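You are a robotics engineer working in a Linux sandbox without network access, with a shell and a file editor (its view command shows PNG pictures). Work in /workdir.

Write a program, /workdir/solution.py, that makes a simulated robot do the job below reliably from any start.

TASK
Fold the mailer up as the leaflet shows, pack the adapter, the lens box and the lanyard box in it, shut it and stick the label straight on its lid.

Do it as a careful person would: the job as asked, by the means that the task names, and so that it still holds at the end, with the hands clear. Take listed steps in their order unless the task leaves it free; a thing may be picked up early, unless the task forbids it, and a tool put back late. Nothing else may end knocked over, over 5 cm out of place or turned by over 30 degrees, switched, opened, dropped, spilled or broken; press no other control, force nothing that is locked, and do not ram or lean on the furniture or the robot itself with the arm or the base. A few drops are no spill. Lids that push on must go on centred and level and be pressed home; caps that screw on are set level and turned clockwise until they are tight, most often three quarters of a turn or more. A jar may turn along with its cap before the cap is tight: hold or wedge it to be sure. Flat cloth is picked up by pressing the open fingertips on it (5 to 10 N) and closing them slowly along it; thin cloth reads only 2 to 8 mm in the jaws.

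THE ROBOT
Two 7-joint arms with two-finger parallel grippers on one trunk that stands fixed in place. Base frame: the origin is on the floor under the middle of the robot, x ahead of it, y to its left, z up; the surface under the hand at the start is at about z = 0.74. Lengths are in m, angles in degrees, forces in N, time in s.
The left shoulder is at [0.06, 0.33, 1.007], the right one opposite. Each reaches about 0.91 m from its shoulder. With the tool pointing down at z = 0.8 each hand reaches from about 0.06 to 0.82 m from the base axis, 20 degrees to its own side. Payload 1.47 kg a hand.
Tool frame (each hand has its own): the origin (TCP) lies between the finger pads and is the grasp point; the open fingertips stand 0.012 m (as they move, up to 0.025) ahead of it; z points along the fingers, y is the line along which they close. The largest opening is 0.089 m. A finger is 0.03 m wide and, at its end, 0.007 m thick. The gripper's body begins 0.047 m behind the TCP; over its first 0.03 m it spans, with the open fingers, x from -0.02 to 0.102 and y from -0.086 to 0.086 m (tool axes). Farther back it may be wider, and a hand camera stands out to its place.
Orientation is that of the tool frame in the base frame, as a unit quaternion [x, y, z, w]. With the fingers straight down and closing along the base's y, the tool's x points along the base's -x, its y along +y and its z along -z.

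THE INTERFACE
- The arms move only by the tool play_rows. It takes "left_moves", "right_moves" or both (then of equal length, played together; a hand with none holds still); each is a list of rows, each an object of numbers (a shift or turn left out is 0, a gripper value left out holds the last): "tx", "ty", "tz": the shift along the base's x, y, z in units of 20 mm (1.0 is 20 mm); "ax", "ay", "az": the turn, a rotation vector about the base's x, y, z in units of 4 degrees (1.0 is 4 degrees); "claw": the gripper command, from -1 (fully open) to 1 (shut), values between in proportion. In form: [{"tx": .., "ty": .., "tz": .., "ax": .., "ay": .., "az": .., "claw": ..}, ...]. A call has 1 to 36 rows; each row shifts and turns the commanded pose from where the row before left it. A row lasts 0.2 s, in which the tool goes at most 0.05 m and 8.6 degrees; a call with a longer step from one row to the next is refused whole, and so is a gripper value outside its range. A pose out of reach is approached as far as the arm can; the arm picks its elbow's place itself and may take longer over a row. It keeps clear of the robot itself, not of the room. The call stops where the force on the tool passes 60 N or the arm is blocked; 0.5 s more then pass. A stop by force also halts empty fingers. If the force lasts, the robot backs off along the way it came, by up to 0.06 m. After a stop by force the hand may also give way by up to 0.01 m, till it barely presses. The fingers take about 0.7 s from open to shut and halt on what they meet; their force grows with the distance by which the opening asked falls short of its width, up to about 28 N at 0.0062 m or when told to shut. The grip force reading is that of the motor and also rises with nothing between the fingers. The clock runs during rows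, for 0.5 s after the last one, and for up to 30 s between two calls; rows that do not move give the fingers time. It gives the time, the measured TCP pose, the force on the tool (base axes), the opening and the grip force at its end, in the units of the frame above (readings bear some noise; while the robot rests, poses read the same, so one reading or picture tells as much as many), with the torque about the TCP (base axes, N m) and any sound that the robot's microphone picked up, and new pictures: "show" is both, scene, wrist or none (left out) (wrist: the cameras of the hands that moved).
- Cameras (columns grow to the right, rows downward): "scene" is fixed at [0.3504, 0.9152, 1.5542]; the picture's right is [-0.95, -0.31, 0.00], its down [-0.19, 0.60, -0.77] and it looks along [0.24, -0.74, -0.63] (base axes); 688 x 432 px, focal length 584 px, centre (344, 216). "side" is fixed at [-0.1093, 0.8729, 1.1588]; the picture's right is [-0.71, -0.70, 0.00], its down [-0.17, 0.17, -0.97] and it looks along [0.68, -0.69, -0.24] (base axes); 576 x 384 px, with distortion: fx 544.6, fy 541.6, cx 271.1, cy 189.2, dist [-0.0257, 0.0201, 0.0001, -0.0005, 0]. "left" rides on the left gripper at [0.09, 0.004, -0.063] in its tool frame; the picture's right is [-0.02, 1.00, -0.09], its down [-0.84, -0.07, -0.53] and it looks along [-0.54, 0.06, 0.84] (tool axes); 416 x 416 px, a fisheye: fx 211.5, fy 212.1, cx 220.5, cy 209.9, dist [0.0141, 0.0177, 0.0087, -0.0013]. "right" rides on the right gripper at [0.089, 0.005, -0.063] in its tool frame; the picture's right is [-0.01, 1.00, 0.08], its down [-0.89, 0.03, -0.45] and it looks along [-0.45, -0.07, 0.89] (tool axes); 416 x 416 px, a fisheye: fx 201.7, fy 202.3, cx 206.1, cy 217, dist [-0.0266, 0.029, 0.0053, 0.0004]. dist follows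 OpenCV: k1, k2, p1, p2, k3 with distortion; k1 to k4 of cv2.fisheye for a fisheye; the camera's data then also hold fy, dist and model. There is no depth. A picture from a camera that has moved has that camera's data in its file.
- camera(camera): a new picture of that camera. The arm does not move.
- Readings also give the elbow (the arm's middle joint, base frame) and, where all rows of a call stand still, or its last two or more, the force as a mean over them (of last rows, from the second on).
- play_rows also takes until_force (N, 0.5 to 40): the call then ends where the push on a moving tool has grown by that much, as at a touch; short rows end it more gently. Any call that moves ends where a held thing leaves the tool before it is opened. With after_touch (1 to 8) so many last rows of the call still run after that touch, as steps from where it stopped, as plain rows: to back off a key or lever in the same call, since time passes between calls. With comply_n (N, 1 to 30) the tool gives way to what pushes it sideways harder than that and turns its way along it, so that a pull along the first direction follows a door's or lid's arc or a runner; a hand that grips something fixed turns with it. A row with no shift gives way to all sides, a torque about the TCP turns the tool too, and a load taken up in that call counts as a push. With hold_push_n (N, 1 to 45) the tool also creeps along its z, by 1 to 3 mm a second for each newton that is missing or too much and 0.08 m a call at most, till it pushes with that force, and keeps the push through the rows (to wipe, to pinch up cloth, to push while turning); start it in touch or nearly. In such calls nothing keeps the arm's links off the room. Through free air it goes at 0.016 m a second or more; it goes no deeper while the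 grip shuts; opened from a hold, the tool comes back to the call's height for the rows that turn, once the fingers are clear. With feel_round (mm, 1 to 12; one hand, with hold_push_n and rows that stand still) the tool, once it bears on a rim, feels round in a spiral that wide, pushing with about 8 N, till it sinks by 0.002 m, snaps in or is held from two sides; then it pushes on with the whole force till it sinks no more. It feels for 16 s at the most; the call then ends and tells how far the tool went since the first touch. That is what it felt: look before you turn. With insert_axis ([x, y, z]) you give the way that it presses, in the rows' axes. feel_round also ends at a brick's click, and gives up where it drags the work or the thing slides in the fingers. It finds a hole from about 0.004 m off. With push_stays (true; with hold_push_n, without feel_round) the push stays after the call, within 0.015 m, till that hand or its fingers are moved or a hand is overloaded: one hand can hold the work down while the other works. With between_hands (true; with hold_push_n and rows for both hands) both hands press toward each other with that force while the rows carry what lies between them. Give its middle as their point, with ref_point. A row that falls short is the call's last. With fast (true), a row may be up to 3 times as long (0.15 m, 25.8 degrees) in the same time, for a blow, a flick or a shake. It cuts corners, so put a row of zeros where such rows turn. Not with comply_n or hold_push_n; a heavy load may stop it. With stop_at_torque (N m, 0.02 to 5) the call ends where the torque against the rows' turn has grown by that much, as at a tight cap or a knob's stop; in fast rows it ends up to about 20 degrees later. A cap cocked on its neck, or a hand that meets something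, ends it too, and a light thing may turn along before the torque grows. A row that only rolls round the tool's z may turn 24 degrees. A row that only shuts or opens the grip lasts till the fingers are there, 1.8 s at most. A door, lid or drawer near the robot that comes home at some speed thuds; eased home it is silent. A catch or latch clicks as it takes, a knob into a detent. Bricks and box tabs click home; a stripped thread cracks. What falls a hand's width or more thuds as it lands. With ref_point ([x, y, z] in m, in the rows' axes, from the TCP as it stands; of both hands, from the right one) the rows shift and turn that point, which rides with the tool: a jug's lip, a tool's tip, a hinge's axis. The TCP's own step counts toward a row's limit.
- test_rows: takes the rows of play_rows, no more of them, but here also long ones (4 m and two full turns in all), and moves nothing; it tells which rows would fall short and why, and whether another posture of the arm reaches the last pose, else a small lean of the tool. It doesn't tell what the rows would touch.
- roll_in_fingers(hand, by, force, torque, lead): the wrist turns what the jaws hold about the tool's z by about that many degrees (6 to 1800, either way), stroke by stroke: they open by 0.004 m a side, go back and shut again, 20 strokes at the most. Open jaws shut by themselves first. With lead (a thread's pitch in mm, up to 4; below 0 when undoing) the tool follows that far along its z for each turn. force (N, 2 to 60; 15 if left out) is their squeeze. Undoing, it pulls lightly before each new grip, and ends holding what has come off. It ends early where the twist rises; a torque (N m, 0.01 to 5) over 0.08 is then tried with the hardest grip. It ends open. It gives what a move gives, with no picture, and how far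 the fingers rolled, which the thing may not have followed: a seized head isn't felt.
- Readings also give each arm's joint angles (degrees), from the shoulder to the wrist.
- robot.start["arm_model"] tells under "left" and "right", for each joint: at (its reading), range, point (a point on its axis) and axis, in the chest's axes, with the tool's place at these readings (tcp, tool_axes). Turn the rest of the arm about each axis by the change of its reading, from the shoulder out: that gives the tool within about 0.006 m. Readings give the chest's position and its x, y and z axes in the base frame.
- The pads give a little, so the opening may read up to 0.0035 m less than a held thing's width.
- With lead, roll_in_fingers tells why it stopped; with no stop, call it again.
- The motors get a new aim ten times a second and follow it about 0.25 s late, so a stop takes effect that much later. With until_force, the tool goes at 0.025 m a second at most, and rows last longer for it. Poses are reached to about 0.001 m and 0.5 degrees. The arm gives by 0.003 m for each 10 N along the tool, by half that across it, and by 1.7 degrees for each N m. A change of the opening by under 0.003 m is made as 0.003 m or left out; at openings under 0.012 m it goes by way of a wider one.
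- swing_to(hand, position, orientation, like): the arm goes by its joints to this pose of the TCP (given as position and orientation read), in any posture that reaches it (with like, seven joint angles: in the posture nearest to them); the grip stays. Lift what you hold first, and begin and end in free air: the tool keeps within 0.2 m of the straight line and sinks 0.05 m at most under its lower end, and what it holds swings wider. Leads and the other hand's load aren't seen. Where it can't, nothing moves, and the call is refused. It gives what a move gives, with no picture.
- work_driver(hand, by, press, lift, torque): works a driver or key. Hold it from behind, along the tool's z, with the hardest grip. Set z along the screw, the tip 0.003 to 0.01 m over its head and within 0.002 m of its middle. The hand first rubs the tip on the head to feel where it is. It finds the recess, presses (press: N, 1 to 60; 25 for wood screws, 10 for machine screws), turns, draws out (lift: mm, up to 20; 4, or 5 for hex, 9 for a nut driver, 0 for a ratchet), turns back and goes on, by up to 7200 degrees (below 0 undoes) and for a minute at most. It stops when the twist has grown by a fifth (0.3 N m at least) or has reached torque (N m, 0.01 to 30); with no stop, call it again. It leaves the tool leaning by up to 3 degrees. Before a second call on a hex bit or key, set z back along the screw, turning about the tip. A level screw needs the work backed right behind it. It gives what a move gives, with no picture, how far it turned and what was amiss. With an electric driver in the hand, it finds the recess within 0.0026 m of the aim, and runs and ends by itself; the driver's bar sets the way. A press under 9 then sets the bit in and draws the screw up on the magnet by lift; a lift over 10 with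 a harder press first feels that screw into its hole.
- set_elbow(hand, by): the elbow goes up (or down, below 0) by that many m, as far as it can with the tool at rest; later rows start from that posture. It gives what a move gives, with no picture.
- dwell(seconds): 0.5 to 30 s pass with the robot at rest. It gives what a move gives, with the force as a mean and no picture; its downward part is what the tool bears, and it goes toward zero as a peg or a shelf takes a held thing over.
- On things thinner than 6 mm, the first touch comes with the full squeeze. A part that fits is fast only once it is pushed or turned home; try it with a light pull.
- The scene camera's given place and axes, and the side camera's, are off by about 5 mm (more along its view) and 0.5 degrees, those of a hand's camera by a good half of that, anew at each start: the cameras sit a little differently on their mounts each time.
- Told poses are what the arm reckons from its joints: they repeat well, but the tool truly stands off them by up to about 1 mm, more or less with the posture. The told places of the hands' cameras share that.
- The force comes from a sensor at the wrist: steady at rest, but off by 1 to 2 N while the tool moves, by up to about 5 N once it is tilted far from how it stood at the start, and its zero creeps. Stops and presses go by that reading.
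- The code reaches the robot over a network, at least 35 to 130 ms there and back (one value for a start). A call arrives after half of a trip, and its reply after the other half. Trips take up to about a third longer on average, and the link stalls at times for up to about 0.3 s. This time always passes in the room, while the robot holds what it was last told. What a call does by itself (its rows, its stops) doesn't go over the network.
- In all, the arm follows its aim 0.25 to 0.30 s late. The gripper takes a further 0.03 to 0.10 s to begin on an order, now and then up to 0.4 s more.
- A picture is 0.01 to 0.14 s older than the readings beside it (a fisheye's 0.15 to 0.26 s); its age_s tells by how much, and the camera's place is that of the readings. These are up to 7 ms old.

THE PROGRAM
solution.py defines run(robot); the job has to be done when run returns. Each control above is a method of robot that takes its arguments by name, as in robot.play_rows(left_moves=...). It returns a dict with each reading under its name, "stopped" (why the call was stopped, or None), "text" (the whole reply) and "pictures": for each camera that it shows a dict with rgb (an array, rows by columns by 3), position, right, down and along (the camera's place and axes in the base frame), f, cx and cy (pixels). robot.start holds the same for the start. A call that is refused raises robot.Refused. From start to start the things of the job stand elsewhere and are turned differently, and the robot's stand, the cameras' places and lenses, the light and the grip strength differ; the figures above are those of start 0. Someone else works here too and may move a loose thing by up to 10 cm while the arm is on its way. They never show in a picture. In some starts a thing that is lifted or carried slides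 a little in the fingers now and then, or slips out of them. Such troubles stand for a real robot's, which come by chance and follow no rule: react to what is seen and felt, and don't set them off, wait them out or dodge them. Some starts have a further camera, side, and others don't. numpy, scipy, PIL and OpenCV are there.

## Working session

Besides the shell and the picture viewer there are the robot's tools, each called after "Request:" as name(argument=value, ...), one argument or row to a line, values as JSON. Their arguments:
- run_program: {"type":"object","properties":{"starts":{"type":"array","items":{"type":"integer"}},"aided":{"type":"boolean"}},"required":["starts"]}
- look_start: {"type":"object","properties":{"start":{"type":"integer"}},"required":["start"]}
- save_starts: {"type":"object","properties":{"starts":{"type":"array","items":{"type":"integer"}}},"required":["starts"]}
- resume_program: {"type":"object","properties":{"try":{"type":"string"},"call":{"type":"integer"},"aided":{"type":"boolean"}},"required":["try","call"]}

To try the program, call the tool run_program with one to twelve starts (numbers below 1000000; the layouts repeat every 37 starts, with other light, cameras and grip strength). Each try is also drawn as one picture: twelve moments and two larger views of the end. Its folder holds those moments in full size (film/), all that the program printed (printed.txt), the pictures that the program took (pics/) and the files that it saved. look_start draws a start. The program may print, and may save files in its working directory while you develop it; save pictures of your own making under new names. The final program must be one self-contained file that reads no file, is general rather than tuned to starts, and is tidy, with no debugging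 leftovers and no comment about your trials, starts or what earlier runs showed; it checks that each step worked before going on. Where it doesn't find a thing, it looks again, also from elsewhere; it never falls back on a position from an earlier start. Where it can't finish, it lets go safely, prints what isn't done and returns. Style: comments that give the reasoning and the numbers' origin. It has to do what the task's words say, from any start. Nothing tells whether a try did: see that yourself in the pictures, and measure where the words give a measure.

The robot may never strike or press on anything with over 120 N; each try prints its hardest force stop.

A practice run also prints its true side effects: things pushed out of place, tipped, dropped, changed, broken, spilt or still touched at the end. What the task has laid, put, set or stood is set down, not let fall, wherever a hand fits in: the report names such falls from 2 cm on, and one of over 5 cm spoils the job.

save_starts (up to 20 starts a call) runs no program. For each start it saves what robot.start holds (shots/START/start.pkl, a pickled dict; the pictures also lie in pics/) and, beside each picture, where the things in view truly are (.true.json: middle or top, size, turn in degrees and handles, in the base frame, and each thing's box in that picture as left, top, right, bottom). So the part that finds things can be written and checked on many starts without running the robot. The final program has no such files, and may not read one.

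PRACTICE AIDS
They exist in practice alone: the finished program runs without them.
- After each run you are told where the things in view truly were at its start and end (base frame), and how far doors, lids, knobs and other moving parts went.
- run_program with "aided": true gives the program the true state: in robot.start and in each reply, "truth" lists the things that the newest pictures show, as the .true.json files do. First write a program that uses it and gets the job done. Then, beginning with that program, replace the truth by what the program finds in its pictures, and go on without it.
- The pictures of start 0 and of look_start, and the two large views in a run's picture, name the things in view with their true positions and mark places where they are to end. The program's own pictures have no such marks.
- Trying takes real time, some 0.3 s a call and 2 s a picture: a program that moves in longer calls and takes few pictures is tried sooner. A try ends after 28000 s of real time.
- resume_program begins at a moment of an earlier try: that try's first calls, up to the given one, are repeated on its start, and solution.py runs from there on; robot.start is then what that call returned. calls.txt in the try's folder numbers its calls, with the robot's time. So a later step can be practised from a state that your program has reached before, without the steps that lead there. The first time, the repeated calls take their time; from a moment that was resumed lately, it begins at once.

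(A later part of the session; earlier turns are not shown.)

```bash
        self.go(-1, [self.over_box(u, opening=0), self.over_box(u, 36, PACK_V, 0)])
        check(not self.go(-1, [self.over_box(u, 14, PACK_V, 0)], until_force=5), "there is no gap in the mailer")
        self.go(-1, [self.over_box(u, 14, PACK_V, opening) for opening in arc(8, wide, 6)]
                + [PAUSE, self.over_box(u, 14, PACK_V, wide - 6), self.over_box(u, 40, PACK_V, wide - 6),
                   self.over_box(u, opening=wide - 6)]); self.note('spread', -1)


# ---------------------------------------------------------------- the label

LABEL_TILT = 12  # at which the label is laid on, so that the lower finger clears the lid


def label_grip(skew):
    """Fingertips and tool in the label's frame, for a level pinch of its front
    right corner from the front (skew 0), the right (90) or between. The lower
    finger stays in front of the peeling bar, which begins at v = -6."""
    tool = turn(UP, skew) @ aim(0, 0, -84)
    return vec(35 - 6 * sin(skew) - 5 * sin(2 * skew), -8.5 - FINGER[0] * sin(skew), 0), tool


class Labelling(Bench):
    """The right hand brings the label and the left one presses it on."""

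    def find_label(self):
        """From in front of the feeder, the white label has the dark all round it."""
        for _ in range(3):
            label = frame_of(self.feeder)
            self.travel(1, self.at(1, (0, -150, 110), aim(90, 0, -25), OPEN, label))
            self.feeder, _ = self.find("label", self.lookouts([1], [self.look(1)]), "dark", feeder_shape,
                                       self.feeder, FEEDER_SPREADS, 50)
            if np.linalg.norm(frame_of(self.feeder).origin - label.origin) < 15:
                break
        return Frame(frame_of(self.feeder).point(LABEL_HEIGHT * UP), self.feeder["yaw"])

    def peel_label(self):
        """Pulled by its middle, the label clings harder than the feeder weighs;
        lifted by a corner it peels off with a few newtons."""
        label, arm = self.find_label(), self.hands.arms["right"]

        def jaws(skew, back=0.0, z=0.0, opening=0.0, roll=0.0, **details):
            tip, tool = label_grip(skew)
            tool = turn((0, -1, 0), roll) @ tool
            return self.at(1, tip + z * UP - back * tool[:, 2], tool, opening, label, **details)

        def unease(skew):
            """The elbow should be neither stretched nor folded up; the side suits the box best."""
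            joints, miss = arm.posture(*jaws(skew, 40)[:2])
            return 10 * miss + abs(joints[3] - 105) - skew / 4

        self.skew = min(range(0, 91, 15), key=unease)
        jaws = partial(jaws, self.skew)
        print("skew", self.skew)
        self.travel(1, jaws(50, 30, 20), 200)
        self.go(1, [jaws(45, -4, 20), jaws(0, 0, 20, rows=5), jaws(rows=4), PAUSE]); self.note('pinched', 1)
        idle = self.hands.force("right")
        for lift in (2, 4, 6, 9, 12):
            self.go(1, [jaws(0, lift, roll=lift / 3, rows=3), PAUSE]); self.note('lift', 1)
            check(np.linalg.norm(self.hands.force("right") - idle) < 12, "the label does not peel off")
        self.go(1, [jaws(20, 70)], stride=15, carrying=True)

    def stick_label(self):
        tip, tool = label_grip(self.skew)
        tilt = turn(turn(UP, self.skew) @ (-1, 0, 0), LABEL_TILT - 6)

        def jaws(z, back=0.0, opening=0.0, **details):
            turned = turn(UP, -askew) @ tilt
            place = (turned @ tip - off) * (1, 1, 0) + (LABEL_U, 0, BOX_TOP + z)
            return self.at(1, place - back * (turned @ tool)[:, 2], turned @ tool, opening, **details)

        def dab(u, v, z, **details):
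            return self.at(-1, (-LABEL_U - u, v, BOX_TOP + z), aim(180, 10, 5), corner=DOWN, **details)

        def pressing(u, v):
            return [dab(u, v, 15), dab(u, v, 1, rows=3), dab(u, v, -1, push=7 * DOWN, rows=2), stay(1)]

        askew, off = 0.0, np.zeros(3)
        tilt = turn(turn(UP, self.skew) @ (-1, 0, 0), LABEL_TILT)
        self.travel(-1, self.at(-1, (90, 10, 150), aim(180, 20)))
        self.locate(-1)
        self.travel(1, jaws(35), 170, carrying=True); self.note('over', -1)
        expected = {"u": LABEL_U, "v": 0.0, "turn": 0.0, "height": BOX_TOP + 35 - (tilt @ tip)[2], "tilt": tilt}
        seen = fit([self.look(-1)], "card", labelled_shape, {**self.mailer, **expected}, {"u": 6, "v": 6, "turn": 6})
        print("held", seen.match, [seen.values[k] for k in ("u", "v", "turn")])
        askew, off = seen.values["turn"], vec(seen.values["u"] - LABEL_U, seen.values["v"], 0)
        self.go(1, [jaws(35), jaws(15, rows=4), PAUSE], carrying=True); self.note('laid', -1)
        self.go(-1, [dab(-40, 20, 60)] + pressing(-24, 20)); self.note('tacked', -1)
        self.go(1, [jaws(15, 0, 8), jaws(15, 35, 8, rows=4), jaws(70, 60, 8)]); self.note('off', -1)
        self.go(-1, [dab(-24, 20, 15, rows=2)])
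        self.park(1)
        for u, v in ((0, 10), (26, 18), (24, -18), (-24, -18)):
            self.go(-1, pressing(u, v) + [dab(u, v, 15, rows=2)])
        self.go(-1, [self.at(-1, (90, 10, 150), aim(180, 20))]); self.note('end', -1)
        expected.update(height=BOX_TOP, tilt=np.eye(3))
        seen = fit([self.look(-1)], "card", labelled_shape, {**self.mailer, **expected},
                   {**MAILER_SPREADS, "u": 6, "v": 6, "turn": 6})
        print("stuck", seen.match, [seen.values[k] for k in ("u", "v", "turn")])


# ---------------------------------------------------------------- the job

class Job(Folding, Packing, Labelling):
    def steps(self):
        return [("find the things", self.survey),
                ("lay the blank ready", self.place_blank),
                ("raise the front wall", self.raise_front),
                ("crease the front wall", self.crease_front),
                ("raise the back wall", self.raise_back),
                ("crease the back wall", self.crease_back),
                ("fold the left side", self.fold_left),
                ("fold the right side", self.fold_right),
                *((f"pack the {name}", partial(self.pack, name)) for name in ITEMS),
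                ("fold the right wing", partial(self.fold_wing, 1)),
                ("fold the left wing", partial(self.fold_wing, -1)),
                ("crease the tuck", self.crease_tuck),
                ("shut the lid", self.shut_lid),
                ("peel the label off", self.peel_label),
                ("stick the label on", self.stick_label)]
E
python - <<'E'
p='/workdir/src/a_head.py'; s=open(p).read()
s=s.replace("UP = np.array([0.0, 0.0, 1.0])\n","UP = np.array([0.0, 0.0, 1.0])\nDOWN = -UP\n"); open(p,'w').write(s)
p='/workdir/src/c_model.py'; s=open(p).read()
s=s.replace("TRAY_FLOOR = 4.0","TRAY_SIZE = (126, 290, 10)\nTRAY_FLOOR = 4.0"); open(p,'w').write(s)
p='/workdir/src/d_vision.py'; s=open(p).read()
s=s.replace('''def mailer_shape(values, view):''','''def sized(z, size):
    return dict(zip(("z", "width", "length", "height"), (z, *size)))


def size_of(values):
    return vec(values["width"], values["length"], values["height"])


def mailer_shape(values, view):''',1)
s=s.replace('''    frame, size = frame_of(values), vec(values["width"], values["length"], values["height"])
    return [(frame.point(face * size), 1) for face in CUBE]
''','''    frame, size = frame_of(values), size_of(values)
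    return [(frame.point(face * size), 1) for face in CUBE]


def boxed_shape(mailer):
    return block_shape
''')
s+='''

def other_card(views, mailer):
    """Rings round what else has the card's colour, as laid out on the table.
    These are the pictures on the leaflet, which reach nearly to its edges."""
    ring, rings = 18 * np.array([(cos(angle), sin(angle), 0) for angle in range(0, 360, 45)]), []
    for view in views:
        blank = cv2.dilate(view.draw(mailer_shape(mailer, view))[1], square(11))
        count, groups = cv2.connectedComponents(cv2.morphologyEx(
            np.uint8(view.mask("card") > 0.5) & view.known & (1 - blank), cv2.MORPH_CLOSE, square(41)))
        for group in range(1, count):
            pixels = cv2.convexHull(cv2.findNonZero(np.uint8(groups == group)))[:, 0]
            points = view.on_level(pixels, mailer["z"])
            # Things on the floor are seen past the table's front edge.
            if cv2.contourArea(pixels) > 60 and points[:, 0].min() > mailer["x"]:
                rings.append((points[:, None] + ring).reshape(-1, 3))
    return rings
'''
open(p,'w').write(s)
p='/workdir/src/e_plan.py'; s=open(p).read()
s=s.replace('''    def _strain(self, pinch):''','''    def free_spot(self, mailer):
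        """A clear place on the table to the mailer's left, in easy reach."""
        spot, reach = np.zeros((1, 3)), np.hypot(self.x - self.shoulders[-1][0], self.y - self.shoulders[-1][1])
        beside = -mailer.local(np.stack([self.x, self.y, 0 * self.x], axis=-1))[..., 0]
        cost = (lack(self.room(self.low, spot), 50) + lack(self.room(self.tall, spot), 120) + lack(beside, 200)
                + lack(self.room(self.table, spot), 40) + ((reach - 560) / 40) ** 2)
        return self.frame(np.argmin(cost), mailer.origin[2]).origin

    def _strain(self, pinch):''')
s=s.replace("np.arange(-330, 270, 15)","np.arange(-330, 540, 15)")
open(p,'w').write(s)
E
cat > dev/dbg.py <<'E'


# ---- dev only
import builtins, time, pickle, traceback
np.set_printoptions(precision=1,suppress=True,linewidth=250,legacy='1.25')
def print(*a):
    def f(x):
        if isinstance(x,float): return round(x,2)
        if isinstance(x,(list,tuple)): return [f(y) for y in x]
        return x
    with open('log.txt','a') as o: builtins.print(*map(f,a),file=o)
def myname(n): return n[7:].replace('wall top','top').replace(' wall','').replace(' flap','').replace('lid wing','wing')
def short(n): return {'front':'F','back':'B','lid':'lid','tuck':'tuck'}.get(n) or ''.join(w[0] for w in n.split()).upper()
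class Spy:
    def __init__(s,robot):
        s.r=robot; s.start=dict(robot.start); s.start.setdefault('arm_model',ARM_START['arm_model']); s.Refused=robot.Refused
        s.n=0; s.T={}; s.take(robot.start); s.last=s.start; s.J=[]
        if 'left_position' not in s.start: s.start.update(s.dwell(seconds=0.5))
    def take(s,r):
        if r.get('truth'): s.fresh=set()
        for t in r.get('truth') or []: s.T[t['name']]=t; s.fresh.add(t['name'])
    def __getattr__(s,name):
        def f(**kw):
            try: r=getattr(s.r,name)(**kw)
            except s.Refused as e: print(f'  [{s.n}] REFUSED',name,str(e)[:120]); raise
            s.n+=1; s.take(r)
            if name=='swing_to': print(f'  [{s.n}] swing',kw['hand'],np.int32(s.last[kw['hand']+'_joint angles']),np.int32(r[kw['hand']+'_joint angles']))
            if 'clock' in r: s.last=r; s.J.append(np.r_[r['left_joint angles'],r['right_joint angles']])
            if name=='camera': s.pic=r['pictures']
            if r.get('stopped') and 'as much as was asked' not in r['stopped']: print(f'  [{s.n}] STOP',r['stopped'][:130])
            ex=[l for l in r['text'].split('\n') if not l.startswith(('left_','right_','left joints','right joints','chest','clock','stop','taken'))]
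            if ex: print(f'  [{s.n}] {name}:',str(ex)[:300])
            return r
        return f
    def angles(s): return {myname(n):t['now'] for n,t in s.T.items() if 'now' in t and n.startswith('mailer') and n in s.fresh}
    def frame(s):
        m=s.T['mailer']; o=1000*np.array(m['centre'])
        if not 'z0' in s.__dict__: s.z0=np.mean([1000*m['foot_top_z'][0],o[2]-1.4,1000*m['foot_top_z'][1]-2.8])
        o[2]=s.z0; return Frame(o,m['yaw'])
class Dev(Job):
    shots=[]
    def aided(s): return 'mailer' in s.robot.T
    def things(s):
        S=s.robot; F=S.frame(); out=[]
        for n in (*ITEMS,'label'):
            if n in S.fresh and (s.stage>=8 if n!='label' else s.stage>=15):
                t=S.T[n]; p=F.local(1000*np.array(t['centre']))
                if abs(p[0])<100 or n=='label': out.append(f"{n[:3]}{np.int32(np.round(p))}y{wrap(t['yaw']-F.yaw,180):.0f}t{t['tilt']}")
        return ' '.join(out)
    def state(s):
        S=s.robot; F=S.frame(); d=F.local(s.frame.origin)
        return (f"d{np.r_[d[:2],wrap(s.frame.yaw-F.yaw)]} t{S.T['mailer']['tilt']} "
            +' '.join(f"{short(n)}={a:.0f}"+(f"({s.mailer[n]:.0f})" if n in s.free else '') for n,a in sorted(S.angles().items()) if abs(a-s.mailer.get(n,0))>4 or n in s.free)+' '+s.things())
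    def note(s,label,side):
        S=s.robot; out=[]; s.free=()
        if s.aided() and NOTES: S.camera(camera=HAND[side])
        F=S.frame() if s.aided() else s.frame
        for h in HANDS:
            f=s.hands.force(h)
            if h==HAND[side] or np.linalg.norm(f)>4: out+=[h[0].upper(),np.int32(np.round(F.local(s.hands.fingertips(h)))),f'w{s.hands.opening(h):.1f}',np.int32(np.round(f@F.axes))]
        print(' ',S.n,label,*out,s.state() if s.aided() and NOTES else '')
    def look(s,side):
        v=super().look(side); S=s.robot; h=HAND[side]
        s.shots.append(dict(n=S.n,stage=s.stage,hand=h,picture=S.pic[h],reply={k:x for k,x in s.hands.reply.items() if k not in('pictures','truth')},mount=s.mounts[h],prior=dict(s.mailer),T=dict(S.T),free=s.free))
        return v
    def locate(s,side,*creases):
        s.free=creases; b=s.frame; v=super().locate(side,*creases)
        g=v.edges('card',mailer_shape(s.mailer,v),2)[3]
        print(' ',s.robot.n,'loc',HAND[side][0],f'm{np.mean(np.abs(g)<1.5):.2f} moved',np.int32(np.round(np.r_[b.local(s.frame.origin)[:2],s.frame.yaw-b.yaw])),s.state() if s.aided() else ' '.join(f'{short(n)}({s.mailer[n]:.0f})' for n in creases))
        return v
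    def touch_blank(s,side):
        z=super().touch_blank(side); print('  touch',z,'seen',s.table,'true',s.robot.frame().origin[2] if s.aided() else 0); return z
NOTES=True; FIRST=0; LAST=99; LOAD=None
def run(robot):
    S=Spy(robot); J=Dev(S); J.free=(); t0=time.time()
    if LOAD:
        d=pickle.load(open(LOAD,'rb')); S.T=d.pop('T'); S.z0=d.pop('z0'); S.n=d.pop('n'); S.fresh=set(); J.hands.command={h:Way(*w) for h,w in d.pop('command').items()}
        if 'plan' in d: P=Floorplan.__new__(Floorplan); P.__dict__.update(d['plan']); d['plan']=P
        J.__dict__.update(d)
    try:
        for J.stage,(name,step) in list(enumerate(J.steps()))[FIRST:LAST+1]:
            print(f'## {J.stage} {name} call {S.n} t={S.last["clock"]:.0f}'); S.J=[]
            step()
            if S.J:
                A=np.abs(np.array(S.J)); lim=[f"{'LR'[k]}J{j+1}={A[:,7*k+j].max():.0f}" for k in (0,1) for j,m in ((3,160),(6,168)) if A[:,7*k+j].max()>m]+[f"{'LR'[k]}J4min={A[:,7*k+3].min():.0f}" for k in (0,1) if A[:,7*k+3].min()<50]
                if lim: print('  limits',*lim)
            if J.stage in(1,7): print('  pose',J.frame.origin,J.frame.yaw)
            d={k:v for k,v in J.__dict__.items() if k not in('robot','hands')}
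            if d.get('plan'): d['plan']=d['plan'].__dict__
            pickle.dump(dict(d,T=S.T,z0=S.__dict__.get('z0',740),n=S.n,command={h:tuple(w) for h,w in J.hands.command.items()}),open(f'state{J.stage+1}.pkl','wb'))
        print('DONE',S.last['clock'],time.time()-t0)
    except Exception as e:
        print('FAILED',repr(e)[:200] if isinstance(e,Trouble) else traceback.format_exc()[-900:])
        for h in HANDS: S.camera(camera=h)
        if J.aided() and 'x' in J.mailer: J.note('fail',-1)
    finally: pickle.dump(J.shots,open('shots.pkl','wb'))
E
cat > mk.sh <<'E'
#!/bin/bash
# usage: mk.sh ['python statements appended']
cd /workdir; (cat src/*.py dev/armstart.py dev/dbg.py; echo; echo "$1") > solution.py && python -c "exec(open('/workdir/solution.py').read())"
E
cat > lg.sh <<'E'
#!/bin/bash
# usage: lg.sh run-number [grep -E pattern]
cd /workdir; for d in runs/$1*; do echo "== $d"; grep -E "${2:-.}" $d/log.txt | sed 's/\[ */[/g; s/  */ /g; s/; the commanded pose is now.*//; s/ \]/]/g' | cut -c1-230; done; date
E
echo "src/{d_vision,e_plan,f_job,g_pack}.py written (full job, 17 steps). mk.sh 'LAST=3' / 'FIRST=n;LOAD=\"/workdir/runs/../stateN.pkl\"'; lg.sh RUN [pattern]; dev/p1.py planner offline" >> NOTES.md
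./mk.sh; grep -h "touch" runs/*/calls.txt runs/*/log.txt | cut -c1-250 | sort | uniq | head -3
```

```text
  stopped: stopped in row 8 (left hand): touch
```

```bash
cd /workdir && ls src dev && wc -l src/*.py && cat mk.sh lg.sh
```

```text
dev:
aid.py
armstart.py
dbg.py
e1.py
e2.py
e3.py
f_job_old.py
geo.py
geom.py
lib0.py
mont.py
off.py
p1.py
shotsm.py
summ.py
t.py
top.py
util.py
v1.py
v2.py
x1.py
x10.py
x11.py
x12.py
x13.py
x14.py
x15.py
x16.py
x17.py
x18.py
x2.py
x3.py
x4.py
x5.py
x6.py
x7.py
x8.py
x9.py
xh.py

src:
a_head.py
b_arm.py
c_model.py
d_vision.py
e_plan.py
f_job.py
g_pack.py
   90 src/a_head.py
  247 src/b_arm.py
   77 src/c_model.py
  309 src/d_vision.py
  126 src/e_plan.py
  503 src/f_job.py
  247 src/g_pack.py
 1599 total
#!/bin/bash
# usage: mk.sh ['python statements appended']
cd /workdir; (cat src/*.py dev/armstart.py dev/dbg.py; echo; echo "$1") > solution.py && python -c "exec(open('/workdir/solution.py').read())"
#!/bin/bash
# usage: lg.sh run-number [grep -E pattern]
cd /workdir; for d in runs/$1*; do echo "== $d"; grep -E "${2:-.}" $d/log.txt | sed 's/\[ */[/g; s/  */ /g; s/; the commanded pose is now.*//; s/ \]/]/g' | cut -c1-230; done; date
```

```bash
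cd /workdir && cat src/a_head.py src/b_arm.py src/c_model.py
```

```text
import re
from collections import namedtuple
from functools import partial
from itertools import product

import cv2
import numpy as np
from scipy import ndimage, sparse
from scipy.sparse.csgraph import dijkstra
from scipy.spatial.transform import Rotation

HANDS = ("left", "right")
HAND = {-1: "left", 1: "right"}  # the hand that serves each side of the mailer
UP = np.array([0.0, 0.0, 1.0])
DOWN = -UP


class Trouble(Exception):
    """A step did not work; the text says which."""


# ---------------------------------------------------------------- geometry

def vec(*values):
    return np.array(values, float)


def unit(v):
    v = np.asarray(v, float)
    return v / np.linalg.norm(v, axis=-1, keepdims=True)


def sin(degrees):
    return np.sin(np.radians(degrees))


def cos(degrees):
    return np.cos(np.radians(degrees))


def heading(x, y):
    return np.degrees(np.arctan2(y, x))


def wrap(degrees, period=360):
    return (degrees + period / 2) % period - period / 2


def turn(axis, degrees):
    """Rotation matrix about a unit axis."""
    return cv2.Rodrigues(np.asarray(axis, float) * np.radians(degrees))[0]


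def turn_between(first, second):
    """Rotation vector, in degrees, that takes one orientation to the other."""
    return Rotation.from_matrix(second @ first.T).as_rotvec(degrees=True)


def from_rotvec(degrees):
    return cv2.Rodrigues(np.radians(np.asarray(degrees, float)))[0]


def aim(camera, lean_u=0.0, lean_v=0.0):
    """Tool orientation: fingers down and the hand's camera toward the heading
    `camera`, then the wrist leaned over toward +u and +v by so many degrees."""
    upright = turn(UP, camera) @ np.diag([1.0, -1.0, -1.0])
    return from_rotvec([-lean_v, lean_u, 0]) @ upright


class Frame:
    """A level frame (u, v, z) with its origin on the table. With side = -1 it
    is mirrored in u, so that one description of a move serves both hands."""

    def __init__(self, origin, yaw, side=1):
        self.origin, self.yaw, self.side = np.array(origin, float), float(yaw), side
        self.axes = turn(UP, yaw) @ np.diag([side, 1.0, 1.0])

    def mirrored(self, side):
        return Frame(self.origin, self.yaw, side)

    def point(self, local):
        return self.origin + np.asarray(local, float) @ self.axes.T

    def local(self, point):
        return (np.asarray(point, float) - self.origin) @ self.axes

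    def orient(self, tool):
        return self.axes @ tool @ np.diag([1.0, self.side, 1.0])


# ---------------------------------------------------------------- the arms

OPEN = 88.8  # the jaws' largest opening
WRIST = 270.0  # from the fingertips back to the wrist
FINGER = vec(15, 6.5)  # half a fingertip's width, and its thickness
# N m per radian at each joint, from pressing the hands on a table and
# comparing the commanded with the measured pose.
JOINT_STIFFNESS = vec(900, 1250, 900, 850, 850, 700, 700)
TOOL_GIVE = vec(0.15, 0.15, 0.3)  # mm per N along the tool's axes (data sheet)

# A commanded TCP pose, the jaws' opening and the least number of rows to it.
Way = namedtuple("Way", "position tool opening rows", defaults=(None, None, None, 1))
PAUSE = Way(rows=2)  # two still rows make the force reading a mean


def finger_length(opening):
    """How far the fingertips stand ahead of the TCP: 12 mm when open; they
    swing on 55 mm links that then stand 35.5 mm out and 42 mm ahead."""
    return 12.0 - 42.0 + np.sqrt(55.0**2 - (35.5 - (OPEN - opening) / 2) ** 2)


class Arm:
    """Kinematics of one arm, from the model that the robot gives."""

    def __init__(self, start, hand):
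        model = start["arm_model"][hand]
        chest = np.array(start["chest position"])
        self.zero = np.array(model["at"])
        self.limits = np.array(model["range"])
        self.points = 1000 * (np.array(model["point"]) + chest)
        self.axes = unit(model["axis"])
        self.tcp = 1000 * (np.array(model["tcp"]) + chest)
        self.tool = Rotation.from_matrix(np.array(model["tool_axes"]).T).as_matrix()
        self.shoulder = self.points[0]

    def forward(self, joints):
        """TCP, tool orientation, and a point on and the axis of each joint."""
        rotation, shift, points, axes = np.eye(3), np.zeros(3), [], []
        for point, axis, angle in zip(self.points, self.axes, joints - self.zero):
            points.append(rotation @ point + shift)
            axes.append(rotation @ axis)
            step = turn(axis, angle)
            shift = shift + rotation @ (point - step @ point)
            rotation = rotation @ step
        return rotation @ self.tcp + shift, rotation @ self.tool, np.array(points), np.array(axes)

    def solve(self, position, tool, joints, tidy=False):
        """Joint angles for a pose, near the given ones, and the miss in mm.
        With `tidy`, the spare freedom keeps the elbow up and the last joint
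        off its stops."""
        joints = np.array(joints, float)
        for count in range(45):
            tcp, now, points, axes = self.forward(joints)
            error = np.r_[position - tcp, 300 * np.radians(turn_between(now, tool))]
            tidying = tidy and count < 25
            if np.linalg.norm(error) < 0.1 and not tidying:
                break
            jacobian = np.vstack([np.cross(axes, tcp - points).T, 300 * axes.T])
            inverse = jacobian.T @ np.linalg.inv(jacobian @ jacobian.T + 100 * np.eye(6))
            step = np.degrees(inverse @ error)
            if tidying:
                wish = np.zeros(7)
                wish[2] = -0.3 * joints[2]
                wish[6] = np.clip(joints[6], -150, 150) - joints[6]
                step += wish - inverse @ jacobian @ wish
            joints += step * min(1.0, 20 / (np.abs(step).max() + 1e-9))
            joints[:6] = np.clip(joints[:6], self.limits[:6, 0] + 3, self.limits[:6, 1] - 3)
            # The elbow is stretched at about 23 degrees; keep some bend.
            joints[3] = max(joints[3], 35.0)
        return joints, np.linalg.norm(error)

    def posture(self, position, tool):
        """The elbow-up joint angles for a pose, and the miss in mm."""
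        wrist = position - 250 * tool[:, 2] - self.shoulder
        seed = vec(heading(*wrist[:2]) * self.axes[0, 2], 20, 0, 95, 0, 65, 0)
        now = self.forward(seed)
        seed[6] = turn_between(now[1], tool) @ now[3][6]
        joints, _ = self.solve(position, tool, seed)
        joints[6] = wrap(joints[6])
        return self.solve(position, tool, joints, tidy=True)

    def give(self, joints, force):
        """How far the TCP yields to a force on the tool."""
        tcp, tool, points, axes = self.forward(joints)
        jacobian = np.cross(axes, tcp - points).T
        in_joints = jacobian @ (jacobian.T @ force / JOINT_STIFFNESS) / 1000
        return in_joints + tool @ (tool.T @ force * TOOL_GIVE)


class Hands:
    """Moves the hands through waypoints. Rows are steps from the commanded
    pose, which differs from the measured one under load, so it is tracked."""

    def __init__(self, robot):
        self.robot, self.reply = robot, robot.start
        self.arms = {hand: Arm(robot.start, hand) for hand in HANDS}
        self.command = {hand: Way(self.position(hand), self.tool(hand), self.opening(hand))
                        for hand in HANDS}

    def position(self, hand):
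        return 1000 * np.array(self.reply[hand + "_position"])

    def tool(self, hand):
        return Rotation.from_quat(self.reply[hand + "_orientation"]).as_matrix()

    def opening(self, hand):
        return 1000 * self.reply[hand + "_gripper_width"]

    def force(self, hand):
        return np.array(self.reply[hand + "_ft_force"])

    def joints(self, hand):
        return np.array(self.reply[hand + "_joint angles"])

    def fingertips(self, hand):
        return self.position(hand) + self.tool(hand)[:, 2] * finger_length(self.opening(hand))

    def balls(self, looking):
        """Middles and radii of balls that cover what a hand's camera sees of the arms."""
        balls = []
        for hand in HANDS:
            tip, (_, across, along) = self.fingertips(hand), self.tool(hand).T
            for (back, out, radius), sign in product(((8, 3, 21), (24, 6, 21), (42, 8, 23), (66, 14, 28)), (-1, 1)):
                balls.append((tip - back * along + sign * (self.opening(hand) / 2 + out) * across, radius))
            balls += [(tip - 112 * along + out * across, 50) for out in (-45, -15, 15, 45)]
            if hand != looking:
                wrist, elbow = tip - WRIST * along, 1000 * np.array(self.reply[hand + "_elbow"])
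                balls += [(tip - 100 * along + out * self.tool(hand)[:, 0], 28) for out in (60, 95)]
                balls += [(place, 60) for place in np.linspace(tip - 150 * along, wrist, 4)]
                balls += [(place, 70) for place in np.linspace(wrist, elbow, 7)]
        return balls

    def way(self, hand, frame, tip, tool, opening=0.0, pad=None, corner=None, push=None, rows=1):
        """The waypoint that puts the middle between the fingertips at `tip`.
        With `pad`, a direction, it is the pad's end of the finger on that side,
        and with `corner` the fingertips' foremost corner in that direction."""
        offset = vec(0, 0, finger_length(opening))
        if pad is not None:
            offset[1] = np.sign(pad @ tool[:, 1]) * opening / 2
        if corner is not None:
            offset[:2] = np.clip(10 * (corner @ tool[:, :2]), -1, 1) * (FINGER + (0, opening / 2))
        tool = frame.orient(tool)
        way = Way(frame.point(tip) - tool @ (offset * (1, frame.side, 1)), tool, opening, rows)
        return way if push is None else self.pushing(hand, way, frame.axes @ push)

    def pushing(self, hand, way, force):
        """The waypoint moved as far into the work as makes that force."""
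        joints, _ = self.arms[hand].solve(way.position, way.tool, self.joints(hand))
        return way._replace(position=way.position + self.arms[hand].give(joints, force))

    def _steps(self, hand, ways, stride):
        """One waypoint a row; a row may turn 8.6 degrees at the most."""
        last, steps = self.command[hand], []
        for way in ways:
            way = Way(*(old if new is None else new for old, new in zip(last, way)))
            shift, rotvec = way.position - last.position, turn_between(last.tool, way.tool)
            rows = int(np.ceil(max(way.rows, np.linalg.norm(shift) / stride,
                                   np.linalg.norm(rotvec) / 8.4) - 1e-6))
            for part in np.arange(1, rows + 1) / rows:
                steps.append(Way(last.position + part * shift, from_rotvec(part * rotvec) @ last.tool,
                                 last.opening + part * (way.opening - last.opening)))
            last = way
        return steps

    @staticmethod
    def _row(last, way):
        values = np.r_[(way.position - last.position) / 20, turn_between(last.tool, way.tool) / 4]
        row = dict(zip(("tx", "ty", "tz", "ax", "ay", "az"), values.tolist()))
        if abs(way.opening - last.opening) > 1e-6:
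            row["claw"] = float(np.clip(1 - 2 * way.opening / OPEN, -1, 1))
        return row

    def move(self, paths, stride=40.0, carrying=False, **options):
        """Plays {hand: waypoints}. Returns why it was stopped, or None.

        The robot stops when something leaves its fingers. A flap that they
        only brush counts too, so the move goes on unless `carrying`."""
        steps = {hand: self._steps(hand, ways, stride) for hand, ways in paths.items()}
        while any(steps.values()):
            count = min(36, max(map(len, steps.values())))  # a call takes 36 rows
            parts = {hand: [self.command[hand]] + steps.get(hand, [])[:count] for hand in HANDS}
            parts = {hand: part + part[-1:] * (count + 1 - len(part)) for hand, part in parts.items()}
            rows = {hand + "_moves": [self._row(*pair) for pair in zip(parts[hand], parts[hand][1:])]
                    for hand in steps}
            self.reply = self.robot.play_rows(**rows, **options)
            short = re.search(r"out of reach\D*(\d+)", self.reply["text"])
            stopped = self.reply["stopped"] or (short and f"out of reach in row {short.group(1)}")
            if not stopped:
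                self.command = {hand: part[-1] for hand, part in parts.items()}
                steps = {hand: own[count:] for hand, own in steps.items()}
                continue
            told = re.search(r"in row (\d+)", stopped)
            row = int(told.group(1)) if told else count
            for hand, part in parts.items():
                self._after_stop(hand, stopped, part[row - 1], part[row])
            if carrying or "left the tool" not in stopped:
                return stopped
            steps = {hand: [parts[hand][row]] + steps.get(hand, [])[row:] for hand in HANDS}
            steps = {hand: self._steps(hand, ways, stride) for hand, ways in steps.items()}
        return None

    def _after_stop(self, hand, stopped, before, after):
        """Follows what the robot says it has done with the commanded pose."""
        if "row's line" in stopped:
            along = after.position - before.position
            part = (self.position(hand) - before.position) @ along / (along @ along + 1e-9)
            self.command[hand] = after._replace(position=before.position + part * along)
        else:
            self.command[hand] = Way(self.position(hand), self.tool(hand), before.opening)

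    def swing(self, hand, way):
        """Goes by the joints, through free air, to a pose in a tidy posture."""
        like, _ = self.arms[hand].posture(way.position, way.tool)
        if np.abs(like - self.joints(hand)).max() < 20:
            return
        try:
            self.reply = self.robot.swing_to(
                hand=hand, position=(way.position / 1000).tolist(),
                orientation=Rotation.from_matrix(way.tool).as_quat().tolist(), like=like.tolist())
        except self.robot.Refused:
            return
        if self.reply["stopped"]:
            for each in HANDS:
                self._after_stop(each, self.reply["stopped"], self.command[each], None)
        else:
            self.command[hand] = way._replace(opening=self.command[hand].opening)

    def travel(self, hand, way, height, carrying=False):
        """Goes up to a height, straight across and down to a pose.

        A swing may dip by 80 mm, so the way across is made of rows. They turn
        the tool as evenly turning joints would, which keeps the wrist off its
        stops; a swing on the spot then sets the elbow right."""
        arm, now = self.arms[hand], self.command[hand]
        first, last = (place + UP * max(0, height - place[2]) for place in (now.position, way.position))
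        joints, (goal, _) = self.joints(hand), arm.posture(last, way.tool)
        count = int(max(np.abs(goal - joints).max() / 24, np.linalg.norm(last - first) / 120)) + 1
        across = [Way(first + part * (last - first), arm.forward(joints + part * (goal - joints))[1])
                  for part in np.arange(1, count) / count]
        stopped = self.move({hand: [Way(first), *across, way._replace(position=last)]}, carrying=carrying)
        if stopped and "out of reach" not in stopped:
            return stopped
        self.swing(hand, Way(last, way.tool))
        if np.allclose(self.command[hand].position, way.position):
            return None
        return self.move({hand: [way._replace(position=last), way]}, carrying=carrying)

# ---------------------------------------------------------------- the mailer

CARD = 2.8       # thickness of the board
HALF_U = 93.3    # from the middle of the base to the side walls' creases
HALF_V = 46.5    # from the middle of the base to the long walls' creases
WALL = 58.0      # height of a wall, crease to crease
LID = 90.0       # from the lid's hinge to the tuck flap's crease

Panel = namedtuple("Panel", "parent pivot axis outline")


def die_cut():
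    """The blank's panels as measured on rectified pictures of it. u points to
    the right and v toward the lid; parents come before their children."""

    def whole(half):
        return half + [(-u, v) for u, v in reversed(half)]

    panels = {
        "base": (None, (0, 0), (1, 0), whole([(HALF_U, -HALF_V), (HALF_U, HALF_V)])),
        "front": ("base", (0, -HALF_V), (-1, 0),
                  whole([(4, -94), (9, -98), (11, -104.5), (90, -104.5), (90, -HALF_V)])),
        "back": ("base", (0, HALF_V), (1, 0), whole([(90, HALF_V), (90, 104.5)])),
        "lid": ("back", (0, 104.5), (1, 0), whole([(82.3, 104.5), (82.3, 194.5)])),
        "tuck": ("lid", (0, 194.5), (1, 0),
                 whole([(76.5, 194.5), (76.5, 227), (74.5, 236), (69, 242.5), (60, 245)])),
    }
    ear = [(90, 50), (128, 50), (132, 54), (132, 88), (106, 102.3), (90, 102.3)]
    wing = [(82.3, 107.5), (95, 111), (108, 120), (120, 133), (131, 149), (131, 171), (82.3, 188)]
    for side, name in HAND.items():
        for part, parent, crease, outline in (
                ("front ear", "front", 90, [(u, -v) for u, v in ear]),
                ("back ear", "back", 90, ear),
                ("wing", "lid", 82.3, wing),
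                ("outer", "base", HALF_U, [(HALF_U, -48), (151.3, -48), (151.3, 48), (HALF_U, 48)]),
                ("top", name + " outer", 151.3,
                 [(151.3, -43.7), (158.1, -43.7), (158.1, 43.7), (151.3, 43.7)]),
                ("inner", name + " top", 158.1,
                 [(158.1, -43.7), (214, -40.7), (214, 40.7), (158.1, 43.7)])):
            panels[f"{name} {part}"] = (parent, (side * crease, 0), (0, -side),
                                        [(side * u, v) for u, v in outline])
    return {name: Panel(parent, vec(*pivot, CARD / 2), vec(*axis, 0),
                        np.array([(u, v, CARD / 2) for u, v in outline]))
            for name, (parent, pivot, axis, outline) in panels.items()}


PANELS = die_cut()


def panel_poses(angles):
    """Rotation and shift of each panel when the creases stand at `angles`."""
    poses = {}
    for name, panel in PANELS.items():
        rotation, shift = poses[panel.parent] if panel.parent else (np.eye(3), np.zeros(3))
        fold = turn(panel.axis, angles.get(name, 0.0))
        poses[name] = (rotation @ fold, shift + rotation @ (panel.pivot - fold @ panel.pivot))
    return poses


def folded(angles, name, u, v, above=0.0):
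    """Where the flat blank's point (u, v) of a panel is after folding; `above`
    counts from the board's middle toward the face that lay upward."""
    rotation, shift = panel_poses(angles)[name]
    return rotation @ vec(u, v, CARD / 2 + above) + shift


BOX_TOP = WALL + CARD
LABEL_U = 15.0  # the leaflet shows the label this far right of the lid's middle
LABEL_SIZE = vec(80, 60, 0)
LABEL_HEIGHT = 75.5
# The feeder, in the frame of the label that lies on it, with v toward the feeder.
FEEDER_SIZE = vec(119, 109, 74)
FEEDER_MIDDLE = vec(0, 57, 0)
# Usual width, length and height; the true ones are fitted.
ITEMS = {"lens box": (40, 58, 22.5), "lanyard box": (35.5, 61.5, 18), "adapter": (40, 52, 27)}
TRAY_SIZE = (126, 290, 10)
TRAY_FLOOR = 4.0
```

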